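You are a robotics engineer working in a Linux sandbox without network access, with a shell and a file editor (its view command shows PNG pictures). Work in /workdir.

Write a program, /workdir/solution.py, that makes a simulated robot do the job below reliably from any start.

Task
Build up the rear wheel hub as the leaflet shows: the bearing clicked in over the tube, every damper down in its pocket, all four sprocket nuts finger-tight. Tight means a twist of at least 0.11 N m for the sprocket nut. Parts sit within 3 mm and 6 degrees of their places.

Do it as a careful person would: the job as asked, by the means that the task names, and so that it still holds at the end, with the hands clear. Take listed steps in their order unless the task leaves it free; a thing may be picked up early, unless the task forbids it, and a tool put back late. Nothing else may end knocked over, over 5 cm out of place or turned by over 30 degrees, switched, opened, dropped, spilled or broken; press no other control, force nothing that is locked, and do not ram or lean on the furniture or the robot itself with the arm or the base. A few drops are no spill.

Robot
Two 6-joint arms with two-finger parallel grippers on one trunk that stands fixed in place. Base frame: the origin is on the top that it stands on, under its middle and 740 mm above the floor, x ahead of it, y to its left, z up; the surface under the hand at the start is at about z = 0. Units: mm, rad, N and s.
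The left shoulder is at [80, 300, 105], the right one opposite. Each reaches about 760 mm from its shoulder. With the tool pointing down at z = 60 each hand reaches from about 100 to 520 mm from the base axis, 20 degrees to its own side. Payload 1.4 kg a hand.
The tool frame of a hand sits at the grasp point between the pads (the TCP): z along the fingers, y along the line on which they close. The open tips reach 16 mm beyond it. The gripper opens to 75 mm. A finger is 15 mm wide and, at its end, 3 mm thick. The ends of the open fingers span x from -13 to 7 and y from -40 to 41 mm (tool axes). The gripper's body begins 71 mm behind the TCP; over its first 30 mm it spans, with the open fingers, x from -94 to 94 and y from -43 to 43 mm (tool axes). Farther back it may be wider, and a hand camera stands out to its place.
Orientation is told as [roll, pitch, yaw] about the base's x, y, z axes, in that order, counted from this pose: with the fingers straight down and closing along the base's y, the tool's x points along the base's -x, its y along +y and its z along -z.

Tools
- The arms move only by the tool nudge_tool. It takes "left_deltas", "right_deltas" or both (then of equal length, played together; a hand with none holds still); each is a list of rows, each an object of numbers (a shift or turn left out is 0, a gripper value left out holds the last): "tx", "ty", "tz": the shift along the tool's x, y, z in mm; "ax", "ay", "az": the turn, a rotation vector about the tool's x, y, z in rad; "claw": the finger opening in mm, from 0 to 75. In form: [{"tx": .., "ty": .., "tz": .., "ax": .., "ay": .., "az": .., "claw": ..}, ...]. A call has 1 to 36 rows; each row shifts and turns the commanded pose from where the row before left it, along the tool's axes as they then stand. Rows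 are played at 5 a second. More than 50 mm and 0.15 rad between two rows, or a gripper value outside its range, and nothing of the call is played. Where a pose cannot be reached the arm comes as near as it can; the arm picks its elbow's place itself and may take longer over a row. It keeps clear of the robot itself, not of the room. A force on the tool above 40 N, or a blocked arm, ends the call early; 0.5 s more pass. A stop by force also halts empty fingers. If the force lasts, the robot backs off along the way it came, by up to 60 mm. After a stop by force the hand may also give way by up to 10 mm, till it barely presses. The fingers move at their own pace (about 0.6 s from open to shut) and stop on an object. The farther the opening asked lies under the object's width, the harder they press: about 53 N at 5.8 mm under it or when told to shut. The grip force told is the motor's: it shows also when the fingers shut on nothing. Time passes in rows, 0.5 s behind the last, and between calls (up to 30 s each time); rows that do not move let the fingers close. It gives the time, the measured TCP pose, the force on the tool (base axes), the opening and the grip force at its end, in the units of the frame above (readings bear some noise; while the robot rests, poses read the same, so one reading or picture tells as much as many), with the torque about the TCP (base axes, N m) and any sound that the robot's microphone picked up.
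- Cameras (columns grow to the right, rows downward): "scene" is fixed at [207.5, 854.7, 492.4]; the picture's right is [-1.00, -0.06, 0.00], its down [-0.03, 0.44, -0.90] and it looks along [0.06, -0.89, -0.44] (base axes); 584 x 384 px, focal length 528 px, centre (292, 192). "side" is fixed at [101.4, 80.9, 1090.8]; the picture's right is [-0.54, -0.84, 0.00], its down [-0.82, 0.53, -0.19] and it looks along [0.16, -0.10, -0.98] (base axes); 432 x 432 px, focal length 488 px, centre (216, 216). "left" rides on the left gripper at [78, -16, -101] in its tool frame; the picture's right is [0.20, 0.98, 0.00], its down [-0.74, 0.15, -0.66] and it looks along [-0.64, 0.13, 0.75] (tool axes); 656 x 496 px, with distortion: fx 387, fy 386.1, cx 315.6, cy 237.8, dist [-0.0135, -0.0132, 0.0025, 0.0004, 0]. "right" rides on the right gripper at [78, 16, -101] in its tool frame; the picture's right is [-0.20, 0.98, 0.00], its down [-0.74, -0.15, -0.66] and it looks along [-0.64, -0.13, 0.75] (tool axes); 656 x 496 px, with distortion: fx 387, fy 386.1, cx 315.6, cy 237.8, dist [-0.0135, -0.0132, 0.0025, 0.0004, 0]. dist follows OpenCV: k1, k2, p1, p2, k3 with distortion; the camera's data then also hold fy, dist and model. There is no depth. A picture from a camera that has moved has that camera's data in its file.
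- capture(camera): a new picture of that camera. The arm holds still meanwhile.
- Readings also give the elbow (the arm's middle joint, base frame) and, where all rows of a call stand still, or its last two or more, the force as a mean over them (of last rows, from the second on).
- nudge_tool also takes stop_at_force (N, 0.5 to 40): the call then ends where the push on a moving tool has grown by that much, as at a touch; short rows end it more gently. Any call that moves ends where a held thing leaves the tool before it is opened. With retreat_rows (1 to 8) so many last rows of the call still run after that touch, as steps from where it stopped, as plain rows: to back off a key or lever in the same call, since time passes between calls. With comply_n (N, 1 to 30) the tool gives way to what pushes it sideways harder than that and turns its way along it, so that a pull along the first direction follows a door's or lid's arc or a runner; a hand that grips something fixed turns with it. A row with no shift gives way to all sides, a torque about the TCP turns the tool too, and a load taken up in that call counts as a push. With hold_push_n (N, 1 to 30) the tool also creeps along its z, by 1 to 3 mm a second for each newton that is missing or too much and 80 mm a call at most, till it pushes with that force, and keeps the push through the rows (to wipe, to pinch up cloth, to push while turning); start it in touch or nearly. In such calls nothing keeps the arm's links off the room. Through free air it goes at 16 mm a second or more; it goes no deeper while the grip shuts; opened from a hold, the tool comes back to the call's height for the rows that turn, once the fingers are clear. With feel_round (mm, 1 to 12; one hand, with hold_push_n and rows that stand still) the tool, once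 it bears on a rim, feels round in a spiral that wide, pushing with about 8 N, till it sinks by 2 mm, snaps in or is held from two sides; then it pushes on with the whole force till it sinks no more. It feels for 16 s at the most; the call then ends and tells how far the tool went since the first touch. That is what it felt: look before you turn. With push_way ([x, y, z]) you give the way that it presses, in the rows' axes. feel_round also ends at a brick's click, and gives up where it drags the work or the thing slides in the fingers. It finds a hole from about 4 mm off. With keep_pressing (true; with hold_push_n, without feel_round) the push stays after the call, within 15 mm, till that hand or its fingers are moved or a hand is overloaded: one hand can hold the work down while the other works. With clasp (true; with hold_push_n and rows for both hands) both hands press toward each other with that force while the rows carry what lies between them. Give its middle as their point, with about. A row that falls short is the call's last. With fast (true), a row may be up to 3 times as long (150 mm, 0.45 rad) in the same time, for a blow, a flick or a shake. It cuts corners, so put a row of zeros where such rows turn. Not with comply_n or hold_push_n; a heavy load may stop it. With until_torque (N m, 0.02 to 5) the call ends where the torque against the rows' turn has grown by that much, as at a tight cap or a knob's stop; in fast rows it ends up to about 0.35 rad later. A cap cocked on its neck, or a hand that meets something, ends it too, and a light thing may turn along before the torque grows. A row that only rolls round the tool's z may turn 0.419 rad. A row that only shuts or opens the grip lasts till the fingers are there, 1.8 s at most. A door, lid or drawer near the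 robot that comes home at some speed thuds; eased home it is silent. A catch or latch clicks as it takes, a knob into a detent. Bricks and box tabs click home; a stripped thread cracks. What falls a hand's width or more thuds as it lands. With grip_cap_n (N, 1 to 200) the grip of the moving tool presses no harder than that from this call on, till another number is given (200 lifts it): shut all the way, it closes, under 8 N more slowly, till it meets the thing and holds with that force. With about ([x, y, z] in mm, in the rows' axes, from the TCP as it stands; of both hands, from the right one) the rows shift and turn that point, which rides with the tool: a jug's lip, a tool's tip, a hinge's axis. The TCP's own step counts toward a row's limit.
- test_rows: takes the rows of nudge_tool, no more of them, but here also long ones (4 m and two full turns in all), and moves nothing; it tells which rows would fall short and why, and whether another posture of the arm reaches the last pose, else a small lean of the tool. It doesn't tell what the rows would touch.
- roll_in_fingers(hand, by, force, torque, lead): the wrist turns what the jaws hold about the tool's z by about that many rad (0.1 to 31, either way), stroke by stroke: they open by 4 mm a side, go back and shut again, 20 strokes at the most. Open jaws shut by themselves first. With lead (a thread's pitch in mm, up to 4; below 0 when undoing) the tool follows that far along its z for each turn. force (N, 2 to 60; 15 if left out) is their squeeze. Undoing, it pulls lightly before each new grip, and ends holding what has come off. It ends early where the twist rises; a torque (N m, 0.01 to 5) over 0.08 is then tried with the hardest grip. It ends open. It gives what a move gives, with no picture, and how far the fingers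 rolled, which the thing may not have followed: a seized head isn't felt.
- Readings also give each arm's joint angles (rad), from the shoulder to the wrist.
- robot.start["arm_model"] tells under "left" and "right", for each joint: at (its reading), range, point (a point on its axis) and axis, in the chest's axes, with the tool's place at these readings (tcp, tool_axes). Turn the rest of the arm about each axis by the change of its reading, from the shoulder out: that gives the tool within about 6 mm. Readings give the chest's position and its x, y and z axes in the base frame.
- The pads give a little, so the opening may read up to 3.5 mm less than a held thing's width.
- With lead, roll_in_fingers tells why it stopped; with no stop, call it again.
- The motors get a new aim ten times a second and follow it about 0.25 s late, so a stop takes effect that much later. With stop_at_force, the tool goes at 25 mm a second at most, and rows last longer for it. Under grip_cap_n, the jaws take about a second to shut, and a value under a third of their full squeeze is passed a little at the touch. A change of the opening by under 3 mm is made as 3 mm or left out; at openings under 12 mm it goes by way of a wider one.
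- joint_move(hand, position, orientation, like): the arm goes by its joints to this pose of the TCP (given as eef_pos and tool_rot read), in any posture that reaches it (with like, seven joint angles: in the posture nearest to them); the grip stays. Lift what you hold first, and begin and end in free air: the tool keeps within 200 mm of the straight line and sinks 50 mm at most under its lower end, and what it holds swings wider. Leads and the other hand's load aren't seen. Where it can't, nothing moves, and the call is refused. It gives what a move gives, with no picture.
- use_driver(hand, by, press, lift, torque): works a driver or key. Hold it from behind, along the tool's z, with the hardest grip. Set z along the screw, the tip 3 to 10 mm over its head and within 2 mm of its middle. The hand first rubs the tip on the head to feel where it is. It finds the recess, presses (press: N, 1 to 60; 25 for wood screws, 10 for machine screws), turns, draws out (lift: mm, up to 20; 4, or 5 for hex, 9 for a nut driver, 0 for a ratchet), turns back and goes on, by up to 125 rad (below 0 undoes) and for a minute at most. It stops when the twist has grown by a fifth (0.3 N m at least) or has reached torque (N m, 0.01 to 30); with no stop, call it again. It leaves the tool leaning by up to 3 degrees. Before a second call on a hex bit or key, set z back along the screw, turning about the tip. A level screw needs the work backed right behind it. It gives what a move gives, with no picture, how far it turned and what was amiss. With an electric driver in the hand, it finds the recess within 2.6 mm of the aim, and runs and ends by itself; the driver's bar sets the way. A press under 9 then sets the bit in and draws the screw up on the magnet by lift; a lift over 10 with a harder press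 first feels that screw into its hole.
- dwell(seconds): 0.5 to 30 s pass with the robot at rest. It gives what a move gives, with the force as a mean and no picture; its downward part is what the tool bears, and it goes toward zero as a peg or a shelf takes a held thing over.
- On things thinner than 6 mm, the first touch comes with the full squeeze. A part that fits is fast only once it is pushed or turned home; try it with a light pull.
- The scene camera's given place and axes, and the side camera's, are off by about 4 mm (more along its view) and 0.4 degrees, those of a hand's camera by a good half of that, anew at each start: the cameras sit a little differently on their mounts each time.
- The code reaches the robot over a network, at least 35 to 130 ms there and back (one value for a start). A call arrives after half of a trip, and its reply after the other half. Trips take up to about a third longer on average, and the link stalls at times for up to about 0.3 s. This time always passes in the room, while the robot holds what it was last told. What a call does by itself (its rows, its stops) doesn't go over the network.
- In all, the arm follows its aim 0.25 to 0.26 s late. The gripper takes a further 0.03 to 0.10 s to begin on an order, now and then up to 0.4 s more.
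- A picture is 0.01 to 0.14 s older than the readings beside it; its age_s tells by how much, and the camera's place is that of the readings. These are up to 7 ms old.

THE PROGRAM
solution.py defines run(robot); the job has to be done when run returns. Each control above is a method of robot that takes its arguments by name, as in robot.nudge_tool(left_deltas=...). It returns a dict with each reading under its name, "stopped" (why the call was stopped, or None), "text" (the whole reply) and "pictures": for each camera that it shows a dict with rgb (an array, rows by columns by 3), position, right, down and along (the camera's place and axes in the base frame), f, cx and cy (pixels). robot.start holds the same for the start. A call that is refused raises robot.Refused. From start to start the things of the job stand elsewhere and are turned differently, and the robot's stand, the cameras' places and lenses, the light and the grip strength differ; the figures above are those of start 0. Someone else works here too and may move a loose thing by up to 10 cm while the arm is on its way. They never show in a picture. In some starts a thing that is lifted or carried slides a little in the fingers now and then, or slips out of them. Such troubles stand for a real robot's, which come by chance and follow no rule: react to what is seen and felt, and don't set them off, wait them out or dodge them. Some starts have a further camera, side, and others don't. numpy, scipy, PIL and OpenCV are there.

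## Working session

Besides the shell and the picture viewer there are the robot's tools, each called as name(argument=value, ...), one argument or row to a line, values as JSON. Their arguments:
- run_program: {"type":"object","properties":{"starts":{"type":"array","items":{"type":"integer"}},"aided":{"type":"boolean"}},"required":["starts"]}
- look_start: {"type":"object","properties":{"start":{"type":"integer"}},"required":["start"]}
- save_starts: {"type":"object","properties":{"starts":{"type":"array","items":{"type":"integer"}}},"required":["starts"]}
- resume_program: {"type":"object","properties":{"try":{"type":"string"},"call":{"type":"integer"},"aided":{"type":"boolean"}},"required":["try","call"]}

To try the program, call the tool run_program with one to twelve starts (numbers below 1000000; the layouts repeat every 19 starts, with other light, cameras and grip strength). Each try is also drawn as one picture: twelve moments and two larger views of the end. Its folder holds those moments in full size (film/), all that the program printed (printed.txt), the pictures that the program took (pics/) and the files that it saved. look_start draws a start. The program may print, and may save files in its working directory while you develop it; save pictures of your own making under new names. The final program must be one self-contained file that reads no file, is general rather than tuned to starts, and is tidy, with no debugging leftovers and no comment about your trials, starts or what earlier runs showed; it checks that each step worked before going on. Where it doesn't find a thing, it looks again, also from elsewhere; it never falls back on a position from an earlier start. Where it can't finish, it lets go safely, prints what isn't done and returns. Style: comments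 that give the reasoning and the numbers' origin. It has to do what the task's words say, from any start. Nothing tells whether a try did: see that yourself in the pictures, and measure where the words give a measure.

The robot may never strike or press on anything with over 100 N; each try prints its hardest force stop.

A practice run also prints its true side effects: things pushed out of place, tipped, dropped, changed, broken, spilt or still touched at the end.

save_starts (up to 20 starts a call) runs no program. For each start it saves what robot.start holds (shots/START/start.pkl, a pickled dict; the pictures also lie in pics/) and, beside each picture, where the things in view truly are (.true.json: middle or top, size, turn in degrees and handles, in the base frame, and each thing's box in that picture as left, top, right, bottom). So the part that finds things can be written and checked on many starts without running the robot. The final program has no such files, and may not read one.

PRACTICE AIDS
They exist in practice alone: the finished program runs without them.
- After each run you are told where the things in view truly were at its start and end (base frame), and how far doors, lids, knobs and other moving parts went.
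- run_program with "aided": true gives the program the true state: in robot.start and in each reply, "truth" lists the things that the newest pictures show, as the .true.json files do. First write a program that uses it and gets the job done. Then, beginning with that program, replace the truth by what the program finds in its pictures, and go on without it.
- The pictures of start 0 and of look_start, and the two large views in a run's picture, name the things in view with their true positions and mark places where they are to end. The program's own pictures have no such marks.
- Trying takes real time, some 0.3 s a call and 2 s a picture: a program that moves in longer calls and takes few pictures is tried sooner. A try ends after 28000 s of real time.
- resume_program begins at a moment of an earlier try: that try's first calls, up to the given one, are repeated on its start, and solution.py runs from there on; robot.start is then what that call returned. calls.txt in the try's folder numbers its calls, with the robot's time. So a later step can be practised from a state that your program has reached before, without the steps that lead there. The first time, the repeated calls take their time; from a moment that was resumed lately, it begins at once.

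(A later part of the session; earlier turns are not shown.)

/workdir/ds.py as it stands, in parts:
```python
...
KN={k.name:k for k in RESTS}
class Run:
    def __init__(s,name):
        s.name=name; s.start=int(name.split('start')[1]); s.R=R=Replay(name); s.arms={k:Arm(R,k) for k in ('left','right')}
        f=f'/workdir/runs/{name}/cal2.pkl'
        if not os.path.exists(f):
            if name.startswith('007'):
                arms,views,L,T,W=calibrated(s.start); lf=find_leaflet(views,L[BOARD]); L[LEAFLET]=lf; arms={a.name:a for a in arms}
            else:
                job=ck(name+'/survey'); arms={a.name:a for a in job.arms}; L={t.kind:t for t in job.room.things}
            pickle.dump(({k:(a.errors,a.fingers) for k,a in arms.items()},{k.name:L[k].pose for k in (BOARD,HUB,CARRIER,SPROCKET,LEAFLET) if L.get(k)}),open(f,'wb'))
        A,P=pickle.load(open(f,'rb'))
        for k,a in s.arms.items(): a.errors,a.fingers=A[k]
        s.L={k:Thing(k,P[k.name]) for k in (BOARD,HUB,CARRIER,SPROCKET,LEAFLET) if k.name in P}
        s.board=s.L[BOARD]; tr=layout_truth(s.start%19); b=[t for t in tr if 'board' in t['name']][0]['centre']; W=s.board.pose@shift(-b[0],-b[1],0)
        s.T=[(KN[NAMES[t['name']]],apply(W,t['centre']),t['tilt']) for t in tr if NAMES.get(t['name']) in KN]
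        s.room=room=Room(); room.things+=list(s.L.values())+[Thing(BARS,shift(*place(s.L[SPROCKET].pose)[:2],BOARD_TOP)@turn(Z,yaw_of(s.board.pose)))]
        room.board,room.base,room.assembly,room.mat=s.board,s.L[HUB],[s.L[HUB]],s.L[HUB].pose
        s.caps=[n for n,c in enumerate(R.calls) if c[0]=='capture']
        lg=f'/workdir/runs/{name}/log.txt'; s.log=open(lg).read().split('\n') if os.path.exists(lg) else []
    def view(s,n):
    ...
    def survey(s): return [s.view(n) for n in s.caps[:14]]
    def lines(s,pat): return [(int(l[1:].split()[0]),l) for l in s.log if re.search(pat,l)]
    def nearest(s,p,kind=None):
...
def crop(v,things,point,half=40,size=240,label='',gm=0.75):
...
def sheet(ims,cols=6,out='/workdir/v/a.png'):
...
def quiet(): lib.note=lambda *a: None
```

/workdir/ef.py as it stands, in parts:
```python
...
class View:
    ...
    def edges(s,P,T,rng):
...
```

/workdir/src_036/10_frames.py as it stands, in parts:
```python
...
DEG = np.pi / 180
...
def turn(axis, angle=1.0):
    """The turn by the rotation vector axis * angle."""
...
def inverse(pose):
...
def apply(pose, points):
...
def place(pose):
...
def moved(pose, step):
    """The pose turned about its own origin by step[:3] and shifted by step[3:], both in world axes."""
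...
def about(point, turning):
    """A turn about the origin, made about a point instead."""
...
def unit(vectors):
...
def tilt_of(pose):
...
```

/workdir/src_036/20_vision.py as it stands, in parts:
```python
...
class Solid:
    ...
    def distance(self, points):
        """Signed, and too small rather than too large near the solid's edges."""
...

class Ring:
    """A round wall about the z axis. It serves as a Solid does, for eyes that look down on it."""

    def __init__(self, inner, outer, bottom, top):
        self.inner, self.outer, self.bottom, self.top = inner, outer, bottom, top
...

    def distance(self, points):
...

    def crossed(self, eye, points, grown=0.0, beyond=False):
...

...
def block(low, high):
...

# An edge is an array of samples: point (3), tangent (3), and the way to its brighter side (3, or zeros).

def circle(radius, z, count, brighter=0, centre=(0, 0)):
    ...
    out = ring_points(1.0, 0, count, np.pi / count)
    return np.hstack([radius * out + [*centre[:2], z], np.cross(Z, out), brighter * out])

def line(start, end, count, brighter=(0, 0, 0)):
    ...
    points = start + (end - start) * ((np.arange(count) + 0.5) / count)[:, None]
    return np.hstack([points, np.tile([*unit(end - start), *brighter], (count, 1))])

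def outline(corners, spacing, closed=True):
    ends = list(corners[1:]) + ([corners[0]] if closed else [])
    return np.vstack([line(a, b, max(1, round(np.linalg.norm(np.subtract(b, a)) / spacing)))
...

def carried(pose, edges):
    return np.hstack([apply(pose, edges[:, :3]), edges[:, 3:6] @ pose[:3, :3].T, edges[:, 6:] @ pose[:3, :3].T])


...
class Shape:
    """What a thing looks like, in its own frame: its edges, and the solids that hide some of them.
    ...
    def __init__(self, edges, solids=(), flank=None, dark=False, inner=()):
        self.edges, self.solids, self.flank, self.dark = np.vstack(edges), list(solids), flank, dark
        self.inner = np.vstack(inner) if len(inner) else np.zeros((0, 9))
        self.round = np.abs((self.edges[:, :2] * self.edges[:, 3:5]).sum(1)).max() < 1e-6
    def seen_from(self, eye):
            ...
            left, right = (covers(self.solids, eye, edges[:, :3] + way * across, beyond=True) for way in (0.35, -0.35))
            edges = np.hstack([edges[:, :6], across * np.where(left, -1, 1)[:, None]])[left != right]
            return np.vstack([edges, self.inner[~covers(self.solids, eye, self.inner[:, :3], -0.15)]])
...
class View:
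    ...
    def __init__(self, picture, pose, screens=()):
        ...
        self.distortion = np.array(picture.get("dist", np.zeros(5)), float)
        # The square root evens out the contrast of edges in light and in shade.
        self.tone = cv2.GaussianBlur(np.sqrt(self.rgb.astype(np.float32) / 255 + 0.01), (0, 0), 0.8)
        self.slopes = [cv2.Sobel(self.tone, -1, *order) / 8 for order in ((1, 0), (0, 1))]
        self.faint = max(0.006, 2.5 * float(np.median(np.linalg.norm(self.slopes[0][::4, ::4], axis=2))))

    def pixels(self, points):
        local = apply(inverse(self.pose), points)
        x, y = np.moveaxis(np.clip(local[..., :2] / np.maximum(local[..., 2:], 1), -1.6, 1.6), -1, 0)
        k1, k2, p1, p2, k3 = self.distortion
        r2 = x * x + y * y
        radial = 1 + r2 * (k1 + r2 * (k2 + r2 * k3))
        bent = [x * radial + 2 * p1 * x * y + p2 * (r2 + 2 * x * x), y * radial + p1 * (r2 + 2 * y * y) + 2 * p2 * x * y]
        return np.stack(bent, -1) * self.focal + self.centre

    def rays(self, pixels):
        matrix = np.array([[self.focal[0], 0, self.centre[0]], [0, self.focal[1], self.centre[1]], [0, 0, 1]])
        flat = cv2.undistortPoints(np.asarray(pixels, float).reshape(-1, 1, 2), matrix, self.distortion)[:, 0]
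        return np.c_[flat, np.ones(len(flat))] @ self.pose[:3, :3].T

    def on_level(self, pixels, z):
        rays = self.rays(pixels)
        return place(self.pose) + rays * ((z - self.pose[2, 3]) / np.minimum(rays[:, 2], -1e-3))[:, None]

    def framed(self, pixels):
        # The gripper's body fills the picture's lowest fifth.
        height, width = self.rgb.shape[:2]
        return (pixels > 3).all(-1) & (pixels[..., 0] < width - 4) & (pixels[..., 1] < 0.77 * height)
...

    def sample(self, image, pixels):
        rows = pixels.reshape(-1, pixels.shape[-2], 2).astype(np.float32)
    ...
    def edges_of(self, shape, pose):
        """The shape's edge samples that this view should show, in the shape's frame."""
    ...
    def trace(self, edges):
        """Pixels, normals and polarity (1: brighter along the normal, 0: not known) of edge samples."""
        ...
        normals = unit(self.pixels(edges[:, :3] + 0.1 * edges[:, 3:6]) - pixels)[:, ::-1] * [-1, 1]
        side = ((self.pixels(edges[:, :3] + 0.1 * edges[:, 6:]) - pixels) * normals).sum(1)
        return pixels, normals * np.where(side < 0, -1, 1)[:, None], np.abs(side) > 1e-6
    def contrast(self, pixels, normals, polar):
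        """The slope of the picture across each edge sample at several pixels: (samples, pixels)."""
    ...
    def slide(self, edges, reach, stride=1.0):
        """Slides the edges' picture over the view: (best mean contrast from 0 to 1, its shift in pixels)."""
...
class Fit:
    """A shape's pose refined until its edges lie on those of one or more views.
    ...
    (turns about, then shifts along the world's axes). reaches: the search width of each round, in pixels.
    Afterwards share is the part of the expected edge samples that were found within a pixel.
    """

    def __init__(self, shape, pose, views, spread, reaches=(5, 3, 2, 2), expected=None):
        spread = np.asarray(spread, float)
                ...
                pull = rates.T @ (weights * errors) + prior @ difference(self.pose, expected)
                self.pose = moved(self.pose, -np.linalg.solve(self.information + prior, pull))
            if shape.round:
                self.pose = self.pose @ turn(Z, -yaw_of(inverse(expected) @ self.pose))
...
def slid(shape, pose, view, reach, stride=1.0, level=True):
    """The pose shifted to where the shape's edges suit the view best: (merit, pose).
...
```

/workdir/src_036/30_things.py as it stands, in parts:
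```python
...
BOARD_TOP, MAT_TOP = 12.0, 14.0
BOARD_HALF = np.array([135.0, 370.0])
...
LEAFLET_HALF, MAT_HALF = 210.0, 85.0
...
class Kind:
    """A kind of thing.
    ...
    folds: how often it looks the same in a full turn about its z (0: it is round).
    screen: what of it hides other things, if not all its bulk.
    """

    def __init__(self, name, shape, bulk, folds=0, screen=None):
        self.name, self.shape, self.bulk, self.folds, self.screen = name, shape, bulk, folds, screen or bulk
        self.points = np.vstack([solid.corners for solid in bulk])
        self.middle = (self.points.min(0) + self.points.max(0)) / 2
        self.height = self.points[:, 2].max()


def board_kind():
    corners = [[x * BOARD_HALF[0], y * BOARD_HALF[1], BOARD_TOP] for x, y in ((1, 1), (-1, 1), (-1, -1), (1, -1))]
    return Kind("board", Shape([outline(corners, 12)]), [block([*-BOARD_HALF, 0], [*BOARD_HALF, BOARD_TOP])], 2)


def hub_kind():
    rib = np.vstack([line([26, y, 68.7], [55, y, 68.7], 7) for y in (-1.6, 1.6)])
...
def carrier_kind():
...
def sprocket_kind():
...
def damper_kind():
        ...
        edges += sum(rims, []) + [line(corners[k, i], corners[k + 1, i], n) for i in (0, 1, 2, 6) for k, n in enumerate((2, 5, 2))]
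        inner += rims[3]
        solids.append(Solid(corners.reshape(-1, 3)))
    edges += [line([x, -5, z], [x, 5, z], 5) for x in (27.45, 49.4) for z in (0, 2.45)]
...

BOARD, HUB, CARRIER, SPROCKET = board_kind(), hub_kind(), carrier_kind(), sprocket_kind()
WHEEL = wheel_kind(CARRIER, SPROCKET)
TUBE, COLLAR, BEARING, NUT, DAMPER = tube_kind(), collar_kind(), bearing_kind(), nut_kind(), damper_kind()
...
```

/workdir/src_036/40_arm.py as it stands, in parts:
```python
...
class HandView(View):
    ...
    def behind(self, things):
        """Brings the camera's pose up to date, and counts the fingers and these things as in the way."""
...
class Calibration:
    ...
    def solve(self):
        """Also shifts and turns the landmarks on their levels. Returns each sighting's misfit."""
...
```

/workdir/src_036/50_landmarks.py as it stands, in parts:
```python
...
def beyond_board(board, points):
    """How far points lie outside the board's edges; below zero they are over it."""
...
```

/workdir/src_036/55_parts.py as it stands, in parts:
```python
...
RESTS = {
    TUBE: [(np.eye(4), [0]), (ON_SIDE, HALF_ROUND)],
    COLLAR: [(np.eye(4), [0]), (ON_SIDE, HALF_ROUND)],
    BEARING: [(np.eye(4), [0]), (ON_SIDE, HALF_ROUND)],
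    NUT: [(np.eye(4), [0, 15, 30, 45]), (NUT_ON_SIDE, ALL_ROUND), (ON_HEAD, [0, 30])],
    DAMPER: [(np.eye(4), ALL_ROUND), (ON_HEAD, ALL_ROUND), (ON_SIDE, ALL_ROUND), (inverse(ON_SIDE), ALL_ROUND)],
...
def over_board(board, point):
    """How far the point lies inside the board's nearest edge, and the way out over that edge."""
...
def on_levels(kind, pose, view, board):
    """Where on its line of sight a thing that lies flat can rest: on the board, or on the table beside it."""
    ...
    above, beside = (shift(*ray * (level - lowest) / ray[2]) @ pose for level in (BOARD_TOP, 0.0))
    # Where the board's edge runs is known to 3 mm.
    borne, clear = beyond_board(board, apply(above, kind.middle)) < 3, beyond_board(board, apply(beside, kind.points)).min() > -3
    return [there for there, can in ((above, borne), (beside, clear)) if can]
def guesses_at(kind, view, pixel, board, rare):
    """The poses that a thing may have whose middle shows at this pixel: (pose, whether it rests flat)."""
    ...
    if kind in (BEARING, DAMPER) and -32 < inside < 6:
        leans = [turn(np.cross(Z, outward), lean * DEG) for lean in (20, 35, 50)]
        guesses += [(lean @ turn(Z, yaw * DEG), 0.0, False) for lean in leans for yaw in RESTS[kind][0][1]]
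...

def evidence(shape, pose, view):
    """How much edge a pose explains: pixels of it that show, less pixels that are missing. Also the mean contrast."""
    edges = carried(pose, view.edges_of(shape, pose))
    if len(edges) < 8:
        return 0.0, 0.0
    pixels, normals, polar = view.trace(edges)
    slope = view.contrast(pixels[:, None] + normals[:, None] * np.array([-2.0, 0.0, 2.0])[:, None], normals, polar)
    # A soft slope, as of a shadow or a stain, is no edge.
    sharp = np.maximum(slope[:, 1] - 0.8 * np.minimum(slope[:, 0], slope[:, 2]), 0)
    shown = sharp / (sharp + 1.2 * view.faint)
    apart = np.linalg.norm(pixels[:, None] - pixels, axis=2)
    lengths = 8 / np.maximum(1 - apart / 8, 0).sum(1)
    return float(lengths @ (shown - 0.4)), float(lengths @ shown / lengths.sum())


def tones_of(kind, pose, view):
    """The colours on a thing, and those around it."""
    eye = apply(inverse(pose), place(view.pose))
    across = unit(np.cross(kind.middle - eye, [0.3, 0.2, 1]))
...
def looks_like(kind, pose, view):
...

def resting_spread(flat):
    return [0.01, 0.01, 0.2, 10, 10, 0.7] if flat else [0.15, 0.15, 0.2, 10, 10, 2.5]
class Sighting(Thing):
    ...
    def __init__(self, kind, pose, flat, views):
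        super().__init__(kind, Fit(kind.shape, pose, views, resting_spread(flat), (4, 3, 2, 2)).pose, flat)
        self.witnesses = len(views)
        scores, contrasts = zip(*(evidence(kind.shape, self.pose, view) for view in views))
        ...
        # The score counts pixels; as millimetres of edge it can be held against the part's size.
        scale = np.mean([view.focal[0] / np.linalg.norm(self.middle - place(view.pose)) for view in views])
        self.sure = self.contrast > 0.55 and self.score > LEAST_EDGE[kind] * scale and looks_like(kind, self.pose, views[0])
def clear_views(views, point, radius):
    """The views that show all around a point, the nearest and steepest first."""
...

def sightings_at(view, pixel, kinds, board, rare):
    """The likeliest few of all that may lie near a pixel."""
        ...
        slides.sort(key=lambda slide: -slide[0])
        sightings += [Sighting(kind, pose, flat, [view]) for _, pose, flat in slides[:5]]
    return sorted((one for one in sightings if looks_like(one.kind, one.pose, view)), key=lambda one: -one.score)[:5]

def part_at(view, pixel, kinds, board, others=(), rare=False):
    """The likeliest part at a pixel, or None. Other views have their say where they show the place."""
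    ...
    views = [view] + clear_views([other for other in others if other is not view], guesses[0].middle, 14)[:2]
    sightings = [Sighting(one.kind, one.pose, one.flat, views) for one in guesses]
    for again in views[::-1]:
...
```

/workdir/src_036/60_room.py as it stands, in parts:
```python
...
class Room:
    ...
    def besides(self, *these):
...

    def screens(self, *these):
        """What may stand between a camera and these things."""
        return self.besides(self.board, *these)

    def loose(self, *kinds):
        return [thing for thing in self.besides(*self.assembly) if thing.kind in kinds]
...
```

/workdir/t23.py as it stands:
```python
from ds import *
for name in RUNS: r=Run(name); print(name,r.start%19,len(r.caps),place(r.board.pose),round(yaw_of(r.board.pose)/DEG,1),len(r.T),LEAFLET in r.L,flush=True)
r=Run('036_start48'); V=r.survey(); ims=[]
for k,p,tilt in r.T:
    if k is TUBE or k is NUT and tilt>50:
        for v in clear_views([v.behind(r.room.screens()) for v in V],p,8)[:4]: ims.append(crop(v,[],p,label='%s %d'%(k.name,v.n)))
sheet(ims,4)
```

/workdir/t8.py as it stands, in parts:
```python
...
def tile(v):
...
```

View /workdir/v/a.png

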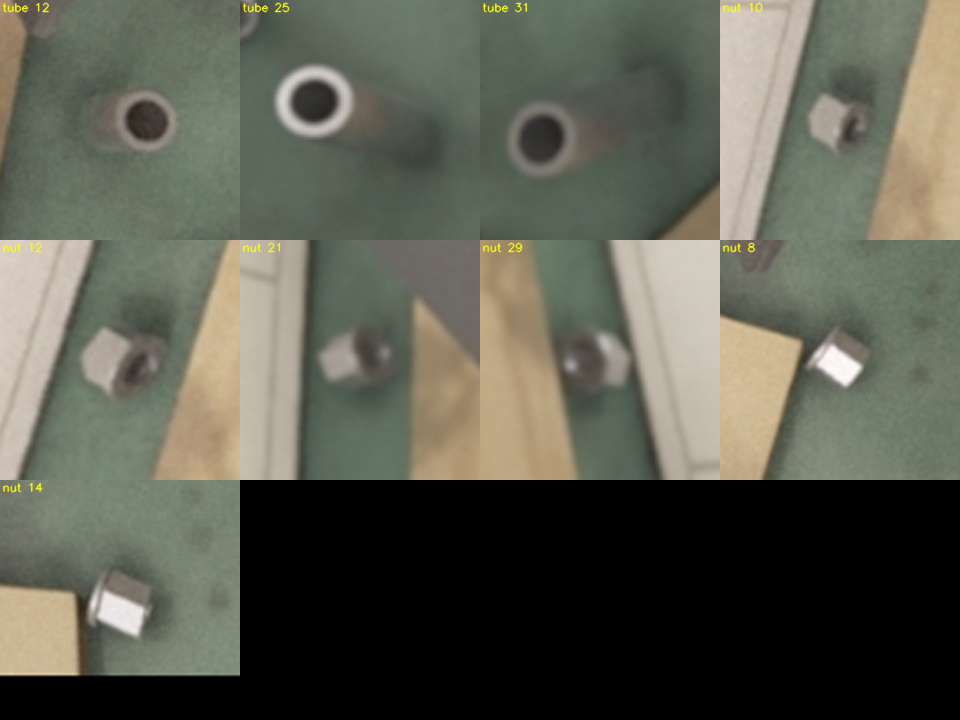

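```bash
cd /workdir; python3 - <<'E'
import re
def sub(f,a,b,n=1):
    s=open(f).read(); assert s.count(a)>=1,(f,a); assert n==0 or s.count(a)==n,(f,a,s.count(a)); open(f,'w').write(s.replace(a,b))
f='src/20_vision.py'
sub(f,'''class Ring:
''','''class Slab(Solid):
    """The board, which hides what lies on the table close behind it, but nothing that stands on it."""

    def crossed(self, eye, points, grown=0.0, beyond=False):
        return super().crossed(eye, points) & (self.distance(points * [1, 1, 0] + self.middle) > 0) & (not beyond)


class Ring:
''')
sub(f,'''# An edge is an array of samples: point (3), tangent (3), and the way to its brighter side (3, or zeros).
''','''# An edge is an array of samples: point (3), tangent (3), the way to its brighter side (3, or zeros), and the
# contrast from which on it speaks for the thing. Bare ground gives about 0.2, a clear edge 0.8.

PLAIN, DIM = 0.4, 0.27

''')
sub(f,"np.cross(Z, out), brighter * out])","np.cross(Z, out), brighter * out, np.full((count, 1), PLAIN)])")
sub(f,"np.tile([*unit(end - start), *brighter], (count, 1))])","np.tile([*unit(end - start), *brighter, PLAIN], (count, 1))])")
sub(f,'''def carried(pose, edges):
    return np.hstack([apply(pose, edges[:, :3]), edges[:, 3:6] @ pose[:3, :3].T, edges[:, 6:] @ pose[:3, :3].T])
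''','''def dim(edges):
    """Edges that show in some lights only, so that their lack tells little."""
    return np.c_[edges[:, :9], np.full(len(edges), DIM)]


def carried(pose, edges):
    return np.hstack([apply(pose, edges[:, :3]), edges[:, 3:6] @ pose[:3, :3].T, edges[:, 6:9] @ pose[:3, :3].T, edges[:, 9:]])
''')
sub(f,"np.zeros((0, 9))","np.zeros((0, 10))")
sub(f,"np.hstack([edges[:, :6], across * np.where(left, -1, 1)[:, None]])[left != right]","np.hstack([edges[:, :6], across * np.where(left, -1, 1)[:, None], edges[:, 9:]])[left != right]")
sub(f,"0.1 * edges[:, 6:])","0.1 * edges[:, 6:9])")
sub(f,'''    Afterwards share is''','''    ties: gives further misfits of a pose, each in its own deviations.
    Afterwards share is''')
sub(f,"reaches=(5, 3, 2, 2), expected=None):","reaches=(5, 3, 2, 2), expected=None, ties=None):")
sub(f,'''                self.pose = moved(self.pose, -np.linalg.solve(self.information + prior, pull))
''','''                stiffness = self.information + prior
                if ties:
                    misfits = ties(self.pose)
                    rates = np.array([ties(moved(self.pose, step)) - misfits for step in 1e-3 * np.eye(6)]) / 1e-3
                    pull, stiffness = pull + rates @ misfits, stiffness + rates @ rates.T
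                self.pose = moved(self.pose, -np.linalg.solve(stiffness, pull))
''')
f='src/30_things.py'
sub(f,'''    return Kind("board", Shape([outline(corners, 12)]), [block([*-BOARD_HALF, 0], [*BOARD_HALF, BOARD_TOP])], 2)''',
'''    return Kind("board", Shape([outline(corners, 12)]), [Slab(np.vstack([corners, np.multiply(corners, [1, 1, 0])]))], 2)''')
f='src/60_room.py'
sub(f,'''    def screens(self, *these):
        """What may stand between a camera and these things."""
        return self.besides(self.board, *these)

''','')
for f in ('src/70_hands.py',): sub(f,'.screens(','.besides(',0)
E
grep -n "screens" src/*.py | cut -c1-140; sed -i 's/room.screens()/room.besides()/g' t23.py; grep -n "grep\|\[:, 6:\]" src/*.py
```

```text
src/20_vision.py:166:    def __init__(self, picture, pose, screens=()):
src/20_vision.py:167:        self.rgb, self.pose, self.screens = picture["rgb"], pose, list(screens)
src/20_vision.py:202:        for solids, pose in self.screens:
src/40_arm.py:193:        self.screens = [(self.finger_solids, self.tool)] + [(thing.kind.screen, thing.pose) for thing in things]
src/70_hands.py:99:    def look_out(self, points, need, screens):
src/70_hands.py:112:                options.append((sharpness(self.samples[arm].taken_from(joints).behind(screens), points) @ need, arm, joi
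```

```bash
cd /workdir; python3 - <<'E'
def sub(f,a,b,n=1):
    s=open(f).read(); assert s.count(a)>=1,(f,a); assert n==0 or s.count(a)==n,(f,a,s.count(a)); open(f,'w').write(s.replace(a,b))
f='src/30_things.py'
sub(f,'''    screen: what of it hides other things, if not all its bulk.
    """

    def __init__(self, name, shape, bulk, folds=0, screen=None):
        self.name, self.shape, self.bulk, self.folds, self.screen = name, shape, bulk, folds, screen or bulk
''','''    screen: what of it hides other things, if not all its bulk.
    seams: the ends of its long straight edges, which a part's outline could be mistaken for.
    """

    def __init__(self, name, shape, bulk, folds=0, screen=None, seams=()):
        self.name, self.shape, self.bulk, self.folds, self.screen = name, shape, bulk, folds, screen or bulk
        self.seams = np.reshape(seams, (-1, 2, 3))
''')
s=open(f).read(); a=s.index('def board_kind'); b=s.index('def hub_kind')
s=s[:a]+'''def slab_kind(name, half, bottom, top):
    lower, upper = ([[x * half[0], y * half[1], z] for x, y in ((1, 1), (-1, 1), (-1, -1), (1, -1))] for z in (bottom, top))
    seams = [[corners[k - 1], corners[k]] for corners in (lower, upper) for k in range(4)]
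    return Kind(name, Shape([outline(upper, 12)]), [Slab(lower + upper)], 2, seams=seams)


'''+s[b:]
open(f,'w').write(s)
sub(f,'''BOARD, HUB, CARRIER, SPROCKET = board_kind(), hub_kind(), carrier_kind(), sprocket_kind()
''','''BOARD, MAT = slab_kind("board", BOARD_HALF, 0, BOARD_TOP), slab_kind("mat", (MAT_HALF, MAT_HALF), BOARD_TOP, MAT_TOP)
BOARD_RIM = outline(BOARD.seams[4:, 0], 1.5)[:, :3]
HUB, CARRIER, SPROCKET = hub_kind(), carrier_kind(), sprocket_kind()
''')
sub(f,'''        inner += rims[3]
''','''        inner += rims[3] + [dim(edge) for edge in rims[2] + [line(corners[1, i], corners[2, i], 5) for i in (0, 1, 2, 6)]]
''')
sub(f,"ends = list(corners[1:])" ,"",0) if False else None
f='src/40_arm.py'
sub(f,'''[(thing.kind.screen, thing.pose) for thing in things]
''','''[(thing.kind.screen, thing.pose) for thing in things]
        self.seams = np.vstack([np.zeros((0, 2, 3))] + [apply(thing.pose, thing.kind.seams) for thing in things])
''')
f='src/20_vision.py'
sub(f,'''    def sample(self, image, pixels):''','''    def on_seams(self, edges):
        """Which edge samples run along a known straight edge in the picture, within 2.5 mm and 12 degrees."""
        rays, (starts, ends) = edges[:, :3] - place(self.pose), np.moveaxis(self.seams - place(self.pose), 1, 0)
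        planes = unit(np.cross(starts, ends))
        between = (rays @ np.cross(planes, starts).T > 0) & (rays @ np.cross(ends, planes).T > 0)
        along = np.abs(unit(np.cross(rays, edges[:, 3:6])) @ planes.T) > np.cos(12 * DEG)
        return (between & along & (np.abs(rays @ planes.T) < 2.5)).any(1)

    def sample(self, image, pixels):''')
sub(f,'''        self.rgb, self.pose, self.screens = picture["rgb"], pose, list(screens)
''','''        self.rgb, self.pose, self.screens, self.seams = picture["rgb"], pose, [], np.zeros((0, 2, 3))
''')
sub(f,"def __init__(self, picture, pose, screens=()):","def __init__(self, picture, pose):")
f='src/55_parts.py'
s=open(f).read(); a=s.index('def evidence'); b=s.index('def tones_of')
s=s[:a]+'''def evidence(shape, pose, view):
    """How much edge a pose explains: pixels of it that show, less pixels that are missing. Also the mean contrast."""
    edges = carried(pose, view.edges_of(shape, pose))
    edges = edges[~view.on_seams(edges)]
    if len(edges) < 8:
        return 0.0, 0.0
    pixels, normals, polar = view.trace(edges)
    slope = view.contrast(pixels[:, None] + normals[:, None] * np.array([-2.0, 0.0, 2.0])[:, None], normals, polar)
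    # A soft slope, as of a shadow or a stain, is no edge.
    sharp = np.maximum(slope[:, 1] - 0.8 * np.minimum(slope[:, 0], slope[:, 2]), 0)
    shown = sharp / (sharp + 1.2 * view.faint)
    apart = np.linalg.norm(pixels[:, None] - pixels, axis=2)
    lengths = 8 / np.maximum(1 - apart / 8, 0).sum(1)
    score = float(lengths @ (shown - edges[:, 9]))
    return score, score / lengths.sum() + PLAIN


'''+s[b:]
a=s.index('def resting_spread'); b=s.index('        self.witnesses')
s=s[:a]+'''def propped(kind, pose, board):
    """A part that leans has its foot on the table and its underside on the board's edge, which is known to 1.5 mm.

    Returns the function that tells a pose's misfits in that, or None if the part is nowhere near such a pose.
    """
    rim = apply(board.pose, BOARD_RIM)
    rim = rim[np.argsort(np.linalg.norm(rim - apply(pose, kind.middle), axis=1))[:60]]

    def misfits(pose):
        local = apply(inverse(pose), rim)
        return np.array([apply(pose, kind.points)[:, 2].min() / 0.7, min(solid.distance(local).min() for solid in kind.bulk) / 1.5])

    return misfits if np.abs(misfits(pose)).max() < 25 else None


class Sighting(Thing):
    """A guess, fitted to some views and weighed. The first view is the one in which it was spotted."""

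    def __init__(self, kind, pose, flat, views, board):
        spread, ties = ([0.01, 0.01, 0.2, 10, 10, 0.7], None) if flat else ([0.2, 0.2, 0.2, 10, 10, 8], propped(kind, pose, board))
        super().__init__(kind, Fit(kind.shape, pose, views, spread, (4, 3, 2, 2), ties=ties).pose, flat)
'''+s[b:]
s=s.replace("Sighting(kind, pose, flat, [view])","Sighting(kind, pose, flat, [view], board)").replace("Sighting(one.kind, one.pose, one.flat, views)","Sighting(one.kind, one.pose, one.flat, views, board)")
open(f,'w').write(s)
E
sed -i 's/        room.board,room.base,room.assembly,room.mat=s.board,s.L\[HUB\],\[s.L\[HUB\]\],s.L\[HUB\].pose/        room.board,room.base,room.assembly,room.mat=s.board,s.L[HUB],[s.L[HUB]],Thing(MAT,shift(*place(s.L[HUB].pose)[:2])@turn(Z,yaw_of(s.board.pose))); room.things.append(room.mat)/' ds.py
cat > t24.py <<'E'
# near looks: full search at the pixel of the true part nearest to the look
from ds import *
import sys
quiet(); ims=[]
CASES={'036_start42':[272,279,283,179],'036_start44':[698,707,909,924,1171],'036_start48':[203,268,303,310,372,437,444],'036_start56':[174,318,322,328,336],'036_start57':[144,308]}
for name,ns in CASES.items():
    r=Run(name)
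    for n in ns:
        kind=KN[[l for m,l in r.lines(' see ') if m==n][0].split()[3]]
        v=r.view(n).behind(r.room.things); k,p,tilt=r.nearest(apply(v.tool,[0,0,55]),kind); t=time.time()
        S=sightings_at(v,v.pixels(p+[3,-3,0]),[kind],r.board,False)
        if not S: print(name,n,'none'); continue
        s=S[0]; txt='%s %d %s t%d/%d\ne%.1f s%d c%.2f'%(name[-2:],n,kind.name,tilt_of(s.pose)/DEG,tilt,np.linalg.norm(s.middle-p),s.score,s.contrast)
        print(txt.replace('\n',' '),(s.middle-p).round(1),[(int(tilt_of(x.pose)/DEG),int(x.score)) for x in S[1:]],round(time.time()-t,1),flush=True); ims.append(crop(v,[s],s.middle,label=txt,half=45 if kind is DAMPER else 25))
sheet(ims,6)
E
python3 t24.py
```

```text
42 272 damper t23/24 e2.0 s140 c0.63 [-0.5  1.9  0.2] [(23, 140), (21, 64), (32, 41), (33, 34)] 6.0
42 279 damper t24/24 e2.1 s180 c0.65 [-0.1  2.1 -0.1] [(23, 178), (20, 62), (31, 27), (37, 26)] 6.2
42 283 damper t23/24 e1.5 s152 c0.66 [ 0.8  1.3 -0. ] [(23, 152), (22, 57), (35, 53), (34, 44)] 5.8
42 179 damper t0/0 e2.7 s85 c0.55 [-2.   1.6  1. ] [(0, 36), (36, 3), (50, 2), (50, 0)] 5.9
44 698 nut t100/101 e1.2 s30 c0.58 [-0.1 -0.9 -0.8] [(100, 26), (100, 21), (99, 17), (100, 15)] 1.0
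44 707 nut t99/101 e5.9 s21 c0.54 [-2.8 -5.2 -0.5] [(100, 10), (179, 9), (100, 7), (0, 6)] 0.9
44 909 nut t100/101 e3.3 s60 c0.71 [ 1.5  2.8 -0.6] [(100, 57), (99, 46), (0, 28), (0, 27)] 1.1
44 924 nut t100/101 e4.0 s14 c0.47 [-3.5 -1.9 -0.5] [(100, 14), (100, 14), (99, 13), (0, 7)] 1.0
44 1171 nut t100/101 e10.2 s13 c0.47 [-6.  -8.2 -0.7] [(99, 9), (100, 8), (0, 7), (0, 4)] 1.0
48 203 bearing t22/21 e3.3 s262 c0.83 [3.1 1.1 0.6] [(21, 261), (38, 218)] 0.3
48 268 damper t15/16 e2.1 s147 c0.58 [0.9 0.9 1.7] [(50, 12), (51, 0), (51, -10), (50, -11)] 6.0
48 303 damper t0/0 e2.7 s25 c0.44 [ 0.3  2.7 -0.1] [(52, -26), (54, -28), (33, -29), (50, -30)] 5.7
48 310 damper t50/0 e33.7 s-6 c0.38 [-16.3  18.9  22.6] [(51, -26), (50, -35), (0, -35), (34, -41)] 5.5
48 372 damper t0/0 e5.0 s219 c0.70 [-4.6  0.8 -1.7] [(0, 96), (0, 59), (0, 48), (0, 11)] 2.0
48 437 damper t36/36 e2.4 s216 c0.70 [-1.4 -1.5 -1.2] [(17, 99), (50, 61), (51, 42), (51, 34)] 6.0
48 444 damper t19/36 e4.4 s122 c0.57 [ 2.  -1.6 -3.6] [(48, 101), (48, 97), (48, 90), (48, 84)] 6.0
56 174 damper t29/30 e3.2 s180 c0.69 [-1.1  2.4  1.8] [(26, 134), (23, 46), (30, 34), (50, 12)] 6.1
56 318 damper t36/52 e5.0 s133 c0.70 [-5.  -0.  -0.5] [(36, 123), (36, 118), (36, 107), (36, 90)] 5.7
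56 322 damper t48/52 e3.1 s133 c0.68 [-2.8 -1.3 -0.2] [(48, 83), (36, 82), (48, 79), (47, 67)] 5.5
56 328 damper t37/52 e5.9 s134 c0.76 [-5.4  2.5 -0.5] [(32, 74), (47, 65), (36, 61), (49, 60)] 5.4
56 336 damper t34/52 e21.7 s135 c0.65 [ -6.  -20.9   0.9] [(34, 114), (34, 103), (34, 100), (34, 97)] 4.8
036_start57 144 none
57 308 nut t0/0 e1.1 s51 c0.66 [ 0.3  1.  -0.4] [(0, 51), (0, 37), (0, 37), (100, 28)] 1.0
```

View /workdir/v/a.png

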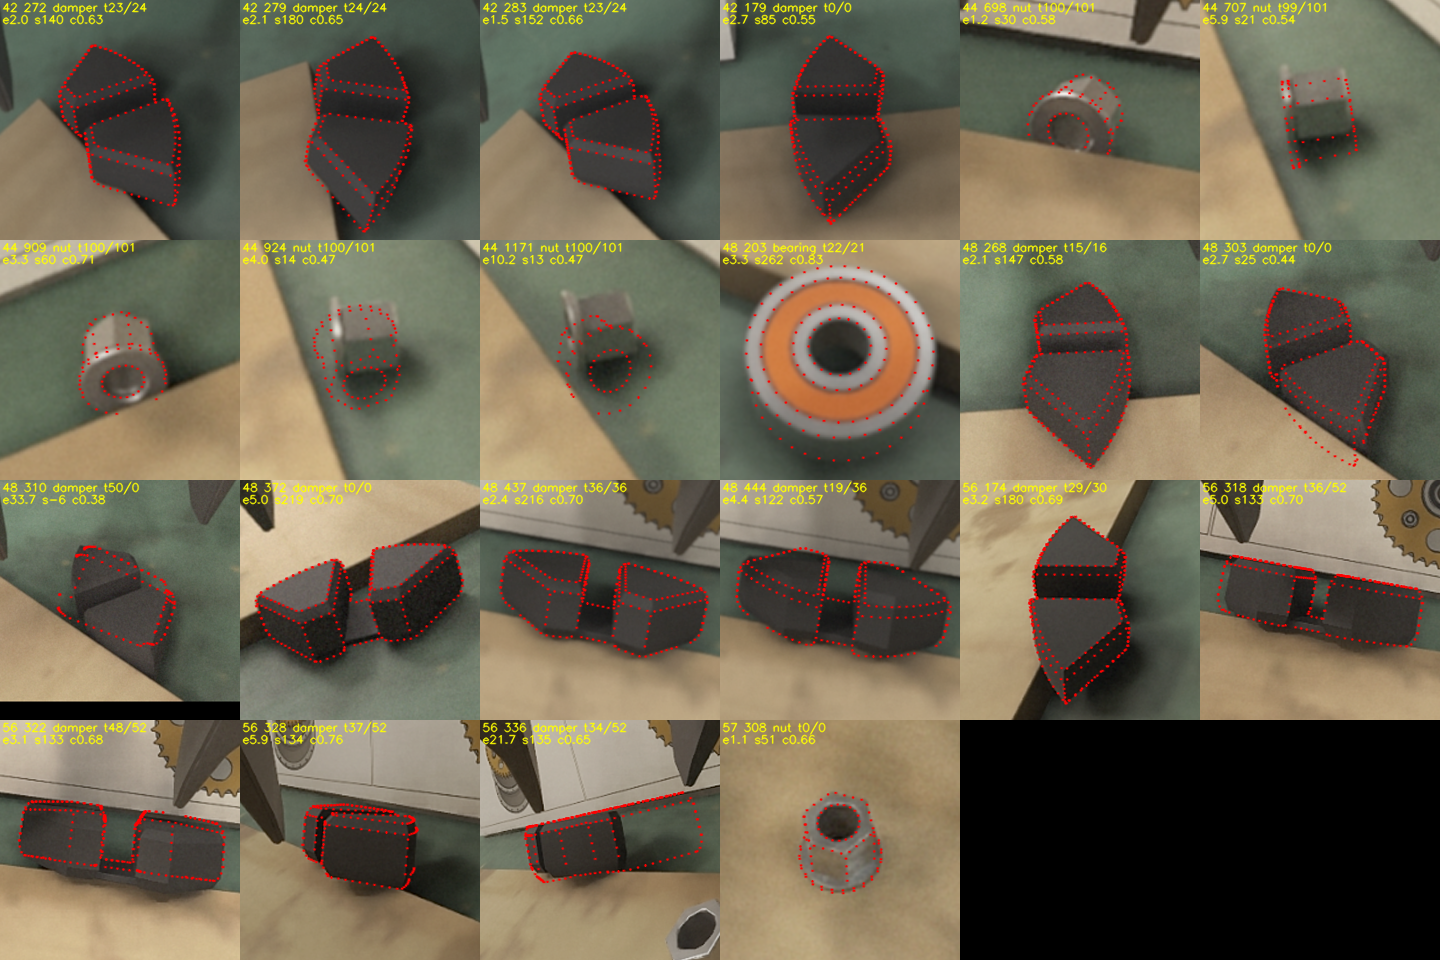

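```bash
cd /workdir; python3 - <<'E'
def sub(f,a,b,n=1):
    s=open(f).read(); assert s.count(a)>=1,(f,a); assert n==0 or s.count(a)==n,(f,a,s.count(a)); open(f,'w').write(s.replace(a,b))
f='src/20_vision.py'
sub(f,"(self.distance(points * [1, 1, 0] + self.middle) > 0) & (not beyond)","(points[..., 2] < BOARD_TOP - 2.5) & (not beyond)")
s=open(f).read(); a=s.index('        # The square root evens'); b=s.index('    def pixels(self')
s=s[:a]+'''        # The square root evens out the contrast of edges in light and in shade.
        self.develop(np.sqrt(self.rgb.astype(np.float32) / 255 + 0.01))

    def develop(self, tone):
        self.tone = cv2.GaussianBlur(tone, (0, 0), 0.8)
        self.slopes = [cv2.Sobel(self.tone, -1, *order) / 8 for order in ((1, 0), (0, 1))]
        self.faint = max(0.006, 2.5 * float(np.median(np.linalg.norm(self.slopes[0][::4, ::4], axis=2))))

    def scale(self, point):
        """Pixels per mm."""
        return self.focal[0] / np.linalg.norm(point - place(self.pose))

    def coarse(self, point):
        """The view at half its size if it is a near one, so that a rough guess finds its edges."""
        if self.scale(point) < 2:
            return self
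        half = copy.copy(self)
        half.focal, half.centre = self.focal / 2, (self.centre - 0.5) / 2
        half.develop(cv2.resize(self.tone, None, fx=0.5, fy=0.5, interpolation=cv2.INTER_AREA))
        return half

'''+s[b:]
s=s.replace("height, width = self.rgb.shape[:2]","height, width = self.tone.shape[:2]")
open(f,'w').write(s)
f='src/55_parts.py'
sub(f,'''    # Where the board's edge runs is known to 3 mm.
    borne, clear = beyond_board(board, apply(above, kind.middle)) < 3, beyond_board(board, apply(beside, kind.points)).min() > -3''',
'''    # Where the board's edge runs is known to 3 mm, and the guess may be turned a little.
    borne, clear = beyond_board(board, apply(above, kind.middle)) < 3, beyond_board(board, apply(beside, kind.points)).min() > -6''')
sub(f,"for lean in (20, 35, 50)]","for lean in (18, 34, 50)]")
sub(f,"np.mean([view.focal[0] / np.linalg.norm(self.middle - place(view.pose)) for view in views])","np.mean([view.scale(self.middle) for view in views])")
s=open(f).read(); a=s.index('def sightings_at'); b=s.index('def part_at')
s=s[:a]+'''def polished(part, views, board):
    """The best sighting from a pose and from small turns of it, which get a fit out of a false hold."""
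    kind, coarse = part.kind, [view.coarse(part.middle) for view in views]
    outward, best = over_board(board, part.middle)[1], None
    turns = [np.zeros(3)] + [way * Z * DEG for way in ((-8, 8) if kind is DAMPER or tilt_of(part.pose) > 60 * DEG else (-20, 20) if kind is NUT else ())]
    turns += [way * np.cross(Z, outward) * DEG for way in (() if part.flat else (-16, -8, 8, 16))]
    for turning in turns:
        pose = slid(kind.shape, about(part.middle, turn(turning)) @ part.pose, coarse[0], 7, 1)[1]
        for there in on_levels(kind, pose, views[0], board) if part.flat else [pose]:
            sighting = Sighting(kind, Sighting(kind, there, part.flat, coarse, board).pose, part.flat, views, board)
            best = sighting if best is None or sighting.score > best.score else best
    return best


def sightings_at(view, point, kinds, board, rare):
    """The likeliest few of all that may lie near the line of sight to a point."""
    coarse, sightings = view.coarse(point), []
    for kind in kinds:
        reach = {DAMPER: 22, TUBE: 18, BEARING: 12}.get(kind, 8) * coarse.scale(point)
        slides = []
        for pose, flat in guesses_at(kind, coarse, coarse.pixels(point), board, rare):
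            pose = slid(kind.shape, pose, coarse, reach, max(1.5, reach / 12))[1]
            for there in on_levels(kind, pose, coarse, board) if flat else [pose]:
                there = slid(kind.shape, there, coarse, 2, 1)[1]
                slides.append((evidence(kind.shape, there, coarse)[0], there, flat))
        slides.sort(key=lambda slide: -slide[0])
        sightings += [Sighting(kind, pose, flat, [coarse], board) for _, pose, flat in slides[:6]]
    return sorted((one for one in sightings if looks_like(one.kind, one.pose, view)), key=lambda one: -one.score)[:5]


'''+s[b:]
open(f,'w').write(s)
sub('t24.py',"S=sightings_at(v,v.pixels(p+[3,-3,0]),[kind],r.board,False)","S=sightings_at(v,p+[3,-3,0],[kind],r.board,False); S=sorted(filter(None,[polished(x,[v],r.board) for x in S[:2]]),key=lambda x:-x.score)+S")
sub('t24.py',"'036_start57':[144,308]","'036_start57':[112,308]")
E
python3 t24.py; cat runs/036_start56/printed.txt | tail -5
```

```text
42 272 damper t23/24 e2.0 s140 c0.63 [-0.5  1.9  0.1] [(23, 140), (23, 53), (23, 53), (26, 47), (21, 46), (36, 35)] 8.1
42 279 damper t23/24 e2.1 s177 c0.65 [ 0.4  1.9 -0.7] [(23, 177), (24, 78), (24, 78), (26, 62), (23, 52), (31, 47)] 8.9
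42 283 damper t23/24 e1.5 s152 c0.66 [0.7 1.3 0. ] [(23, 152), (23, 152), (23, 152), (20, 52), (33, 52), (33, 45)] 8.4
42 179 damper t0/0 e2.2 s132 c0.64 [ 0.8  1.7 -1. ] [(0, 132), (0, 75), (0, 75), (35, 37), (0, 36), (0, 34)] 6.3
44 698 nut t0/101 e17.8 s16 c0.49 [17.7 -0.9 -1.8] [(0, 14), (0, 17), (0, 16), (0, 16), (0, 15), (179, 14)] 1.3
44 707 nut t100/101 e13.3 s11 c0.46 [ -4.8 -12.5  -0.3] [(100, 7), (100, 15), (100, 12), (100, 11), (100, 11), (100, 11)] 0.9
44 909 nut t100/101 e3.1 s60 c0.71 [ 1.5  2.6 -0.6] [(100, 60), (100, 20), (100, 20), (100, 19), (99, 16), (99, 15)] 1.1
44 924 nut t0/101 e3.6 s10 c0.46 [-0.1  3.3 -1.6] [(100, 1), (99, 12), (0, 10), (99, 10), (100, 9), (99, 8)] 0.9
44 1171 nut t100/101 e10.9 s13 c0.47 [-4.8 -9.8 -0.2] [(100, 13), (100, 12), (100, 12), (100, 11), (100, 10), (100, 7)] 1.2
48 203 bearing t21/21 e3.3 s261 c0.83 [3.  1.1 0.7] [(21, 261), (22, 85), (22, 85), (38, 69)] 1.2
48 268 damper t15/16 e2.1 s146 c0.58 [0.9 0.9 1.7] [(51, 21), (15, 73), (51, 25), (50, 24), (19, 24), (49, 21)] 8.7
48 303 damper t0/0 e3.6 s129 c0.59 [-1.3  3.1  1.2] [(0, 3), (0, 64), (0, 25), (52, 14), (33, 12), (0, 7)] 6.5
48 310 damper t0/0 e4.1 s123 c0.59 [-1.2  3.8  1. ] [(0, 11), (0, 63), (0, 30), (0, 28), (0, 19), (19, 6)] 6.6
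48 372 damper t1/0 e5.0 s217 c0.69 [-4.6  0.7 -1.7] [(1, 217), (0, 111), (0, 111), (0, 90), (0, 79), (0, 31)] 2.5
48 437 damper t36/36 e2.4 s216 c0.70 [-1.4 -1.5 -1.2] [(25, 113), (36, 93), (34, 59), (13, 54), (50, 30), (35, 28)] 7.5
48 444 damper t29/36 e3.5 s129 c0.58 [ 2.1 -1.6 -2.2] [(30, 112), (29, 78), (23, 76), (21, 62), (48, 60), (34, 59)] 7.8
56 174 damper t29/30 e3.2 s180 c0.69 [-1.1  2.4  1.8] [(29, 180), (30, 73), (29, 72), (29, 72), (34, 50), (38, 49)] 7.6
56 318 damper t36/52 e4.6 s154 c0.71 [-4.5  0.4 -0.9] [(36, 125), (36, 71), (36, 62), (36, 61), (36, 59), (36, 52)] 7.4
56 322 damper t42/52 e6.1 s124 c0.69 [-1.9 -5.8  0.6] [(42, 114), (42, 57), (52, 49), (42, 48), (42, 43), (45, 43)] 7.8
56 328 damper t37/52 e5.9 s130 c0.76 [-5.4  2.5 -0.5] [(36, 82), (32, 37), (18, 31), (49, 28), (36, 24), (36, 24)] 7.1
56 336 damper t34/52 e39.0 s139 c0.65 [ -5.7 -38.5   0.9] [(34, 133), (34, 49), (34, 48), (34, 45), (34, 43), (34, 40)] 8.3
57 112 damper t0/0 e3.1 s237 c0.72 [0.5 2.9 0.9] [(0, 57), (0, 105), (0, 57), (0, 41), (0, 35), (0, 25)] 2.7
57 308 nut t0/0 e1.0 s51 c0.66 [ 0.3  0.9 -0.4] [(0, 51), (0, 18), (0, 18), (0, 18), (0, 18), (99, 14)] 1.4
('watchdog')
                                                     ^^^^^^^^^^^^^^^^^^^^^^^^^^^^^^
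RuntimeError: watchdog
```

View /workdir/v/a.png

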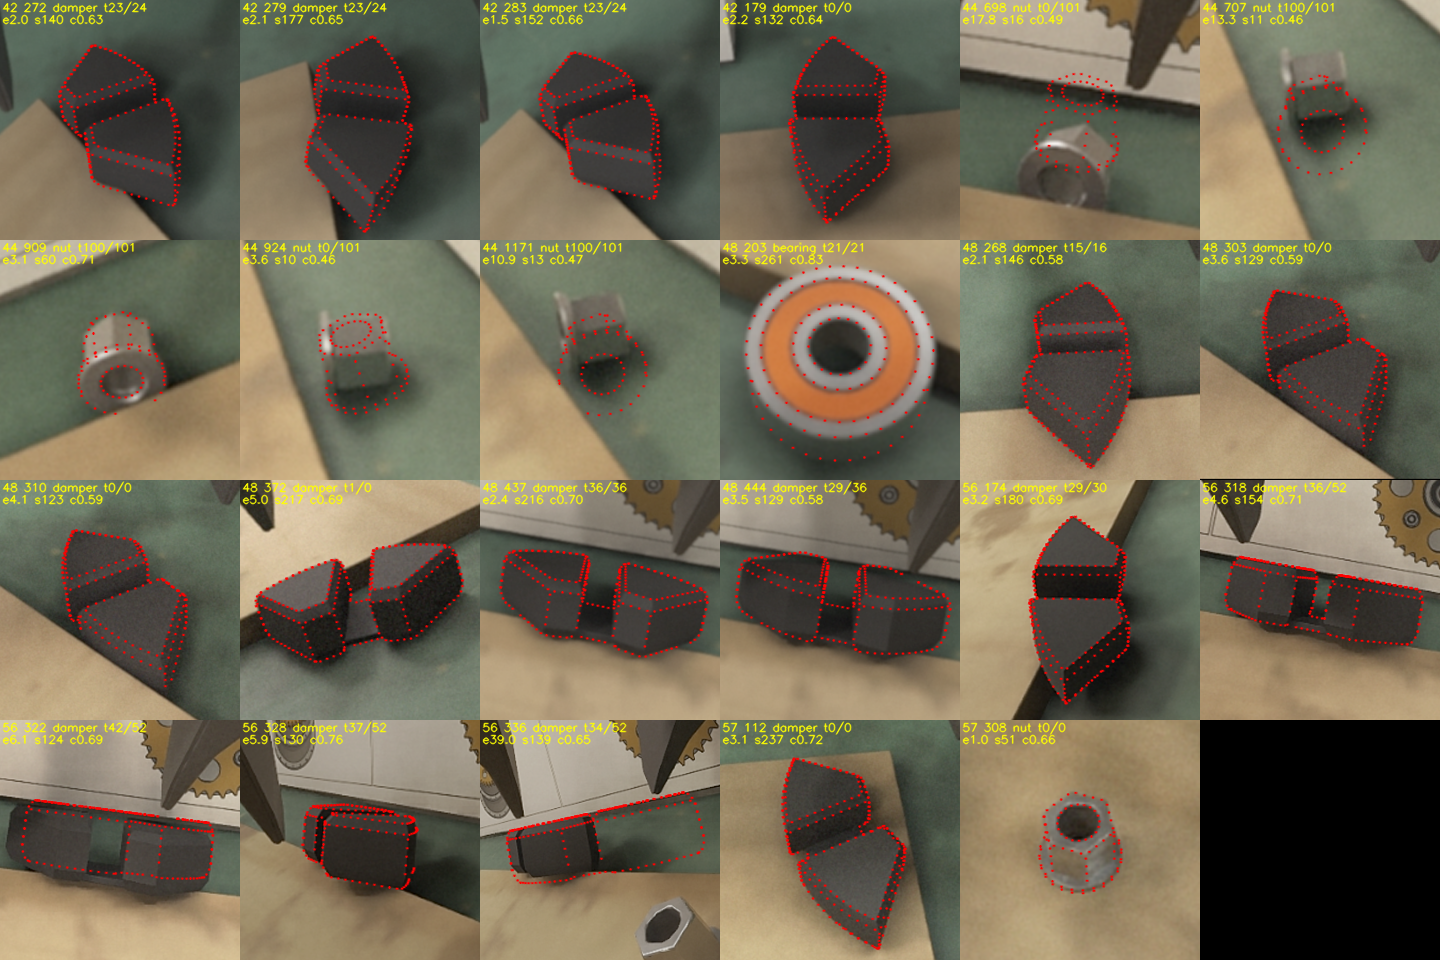

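```bash
cd /workdir; cat > t25.py <<'E'
from ds import *
import cProfile,pstats
quiet(); r=Run('036_start48'); V=[v.behind(r.room.things) for v in r.survey()]
k,p,t=[x for x in r.T if x[0] is DAMPER and x[2]==16][0]; v=clear_views(V,p,20)[0]
pr=cProfile.Profile(); pr.enable(); S=sightings_at(v,p,list(RESTS),r.board,False); pr.disable(); print([(s.kind.name,int(s.score),round(s.contrast,2)) for s in S])
pstats.Stats(pr).sort_stats('cumtime').print_stats(22)
E
python3 t25.py | cut -c1-150 | grep -v "^$"; echo $OMP_NUM_THREADS; python3 -c "
import cv2,numpy; print(cv2.getNumThreads(), numpy.__version__)"
```

```text
[('damper', 79, np.float64(0.68)), ('damper', 73, np.float64(0.66)), ('damper', 36, np.float64(0.52)), ('damper', 35, np.float64(0.52)), ('damper', 33
         1069736 function calls (1069512 primitive calls) in 9.210 seconds
   Ordered by: cumulative time
   List reduced from 239 to 22 due to restriction <22>
   ncalls  tottime  percall  cumtime  percall filename:lineno(function)
        1    0.008    0.008    9.210    9.210 /workdir/src/55_parts.py:151(sightings_at)
      289    0.021    0.000    6.189    0.021 /workdir/src/20_vision.py:324(slid)
      289    0.425    0.001    4.135    0.014 /workdir/src/20_vision.py:264(slide)
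      562    0.164    0.000    3.483    0.006 /workdir/src/20_vision.py:247(contrast)
      562    0.035    0.000    3.172    0.006 /workdir/src/20_vision.py:235(edges_of)
      593    0.051    0.000    2.485    0.004 /workdir/src/20_vision.py:215(shows)
     6651    0.088    0.000    2.469    0.000 /workdir/src/20_vision.py:69(covers)
    66419    2.051    0.000    2.051    0.000 {method 'reduce' of 'numpy.ufunc' objects}
      674    0.364    0.001    2.015    0.003 {built-in method builtins.sum}
    18043    1.079    0.000    1.698    0.000 /workdir/src/20_vision.py:17(crossed)
     1686    0.589    0.000    1.651    0.001 /workdir/src/20_vision.py:249(<genexpr>)
      161    0.173    0.001    1.585    0.010 /workdir/src/55_parts.py:52(evidence)
       28    0.002    0.000    1.331    0.048 /workdir/src/55_parts.py:119(__init__)
       28    0.036    0.001    1.090    0.039 /workdir/src/20_vision.py:283(__init__)
     1155    0.029    0.000    1.065    0.001 /workdir/src/20_vision.py:231(sample)
     1155    0.749    0.001    0.749    0.001 {remap}
      562    0.069    0.000    0.732    0.001 /workdir/src/20_vision.py:139(seen_from)
     2940    0.228    0.000    0.620    0.000 /workdir/src/20_vision.py:192(pixels)
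     5788    0.012    0.000    0.574    0.000 {method 'sum' of 'numpy.ndarray' objects}
    10538    0.182    0.000    0.477    0.000 /workdir/src/10_frames.py:31(inverse)

2 2.3.5
```

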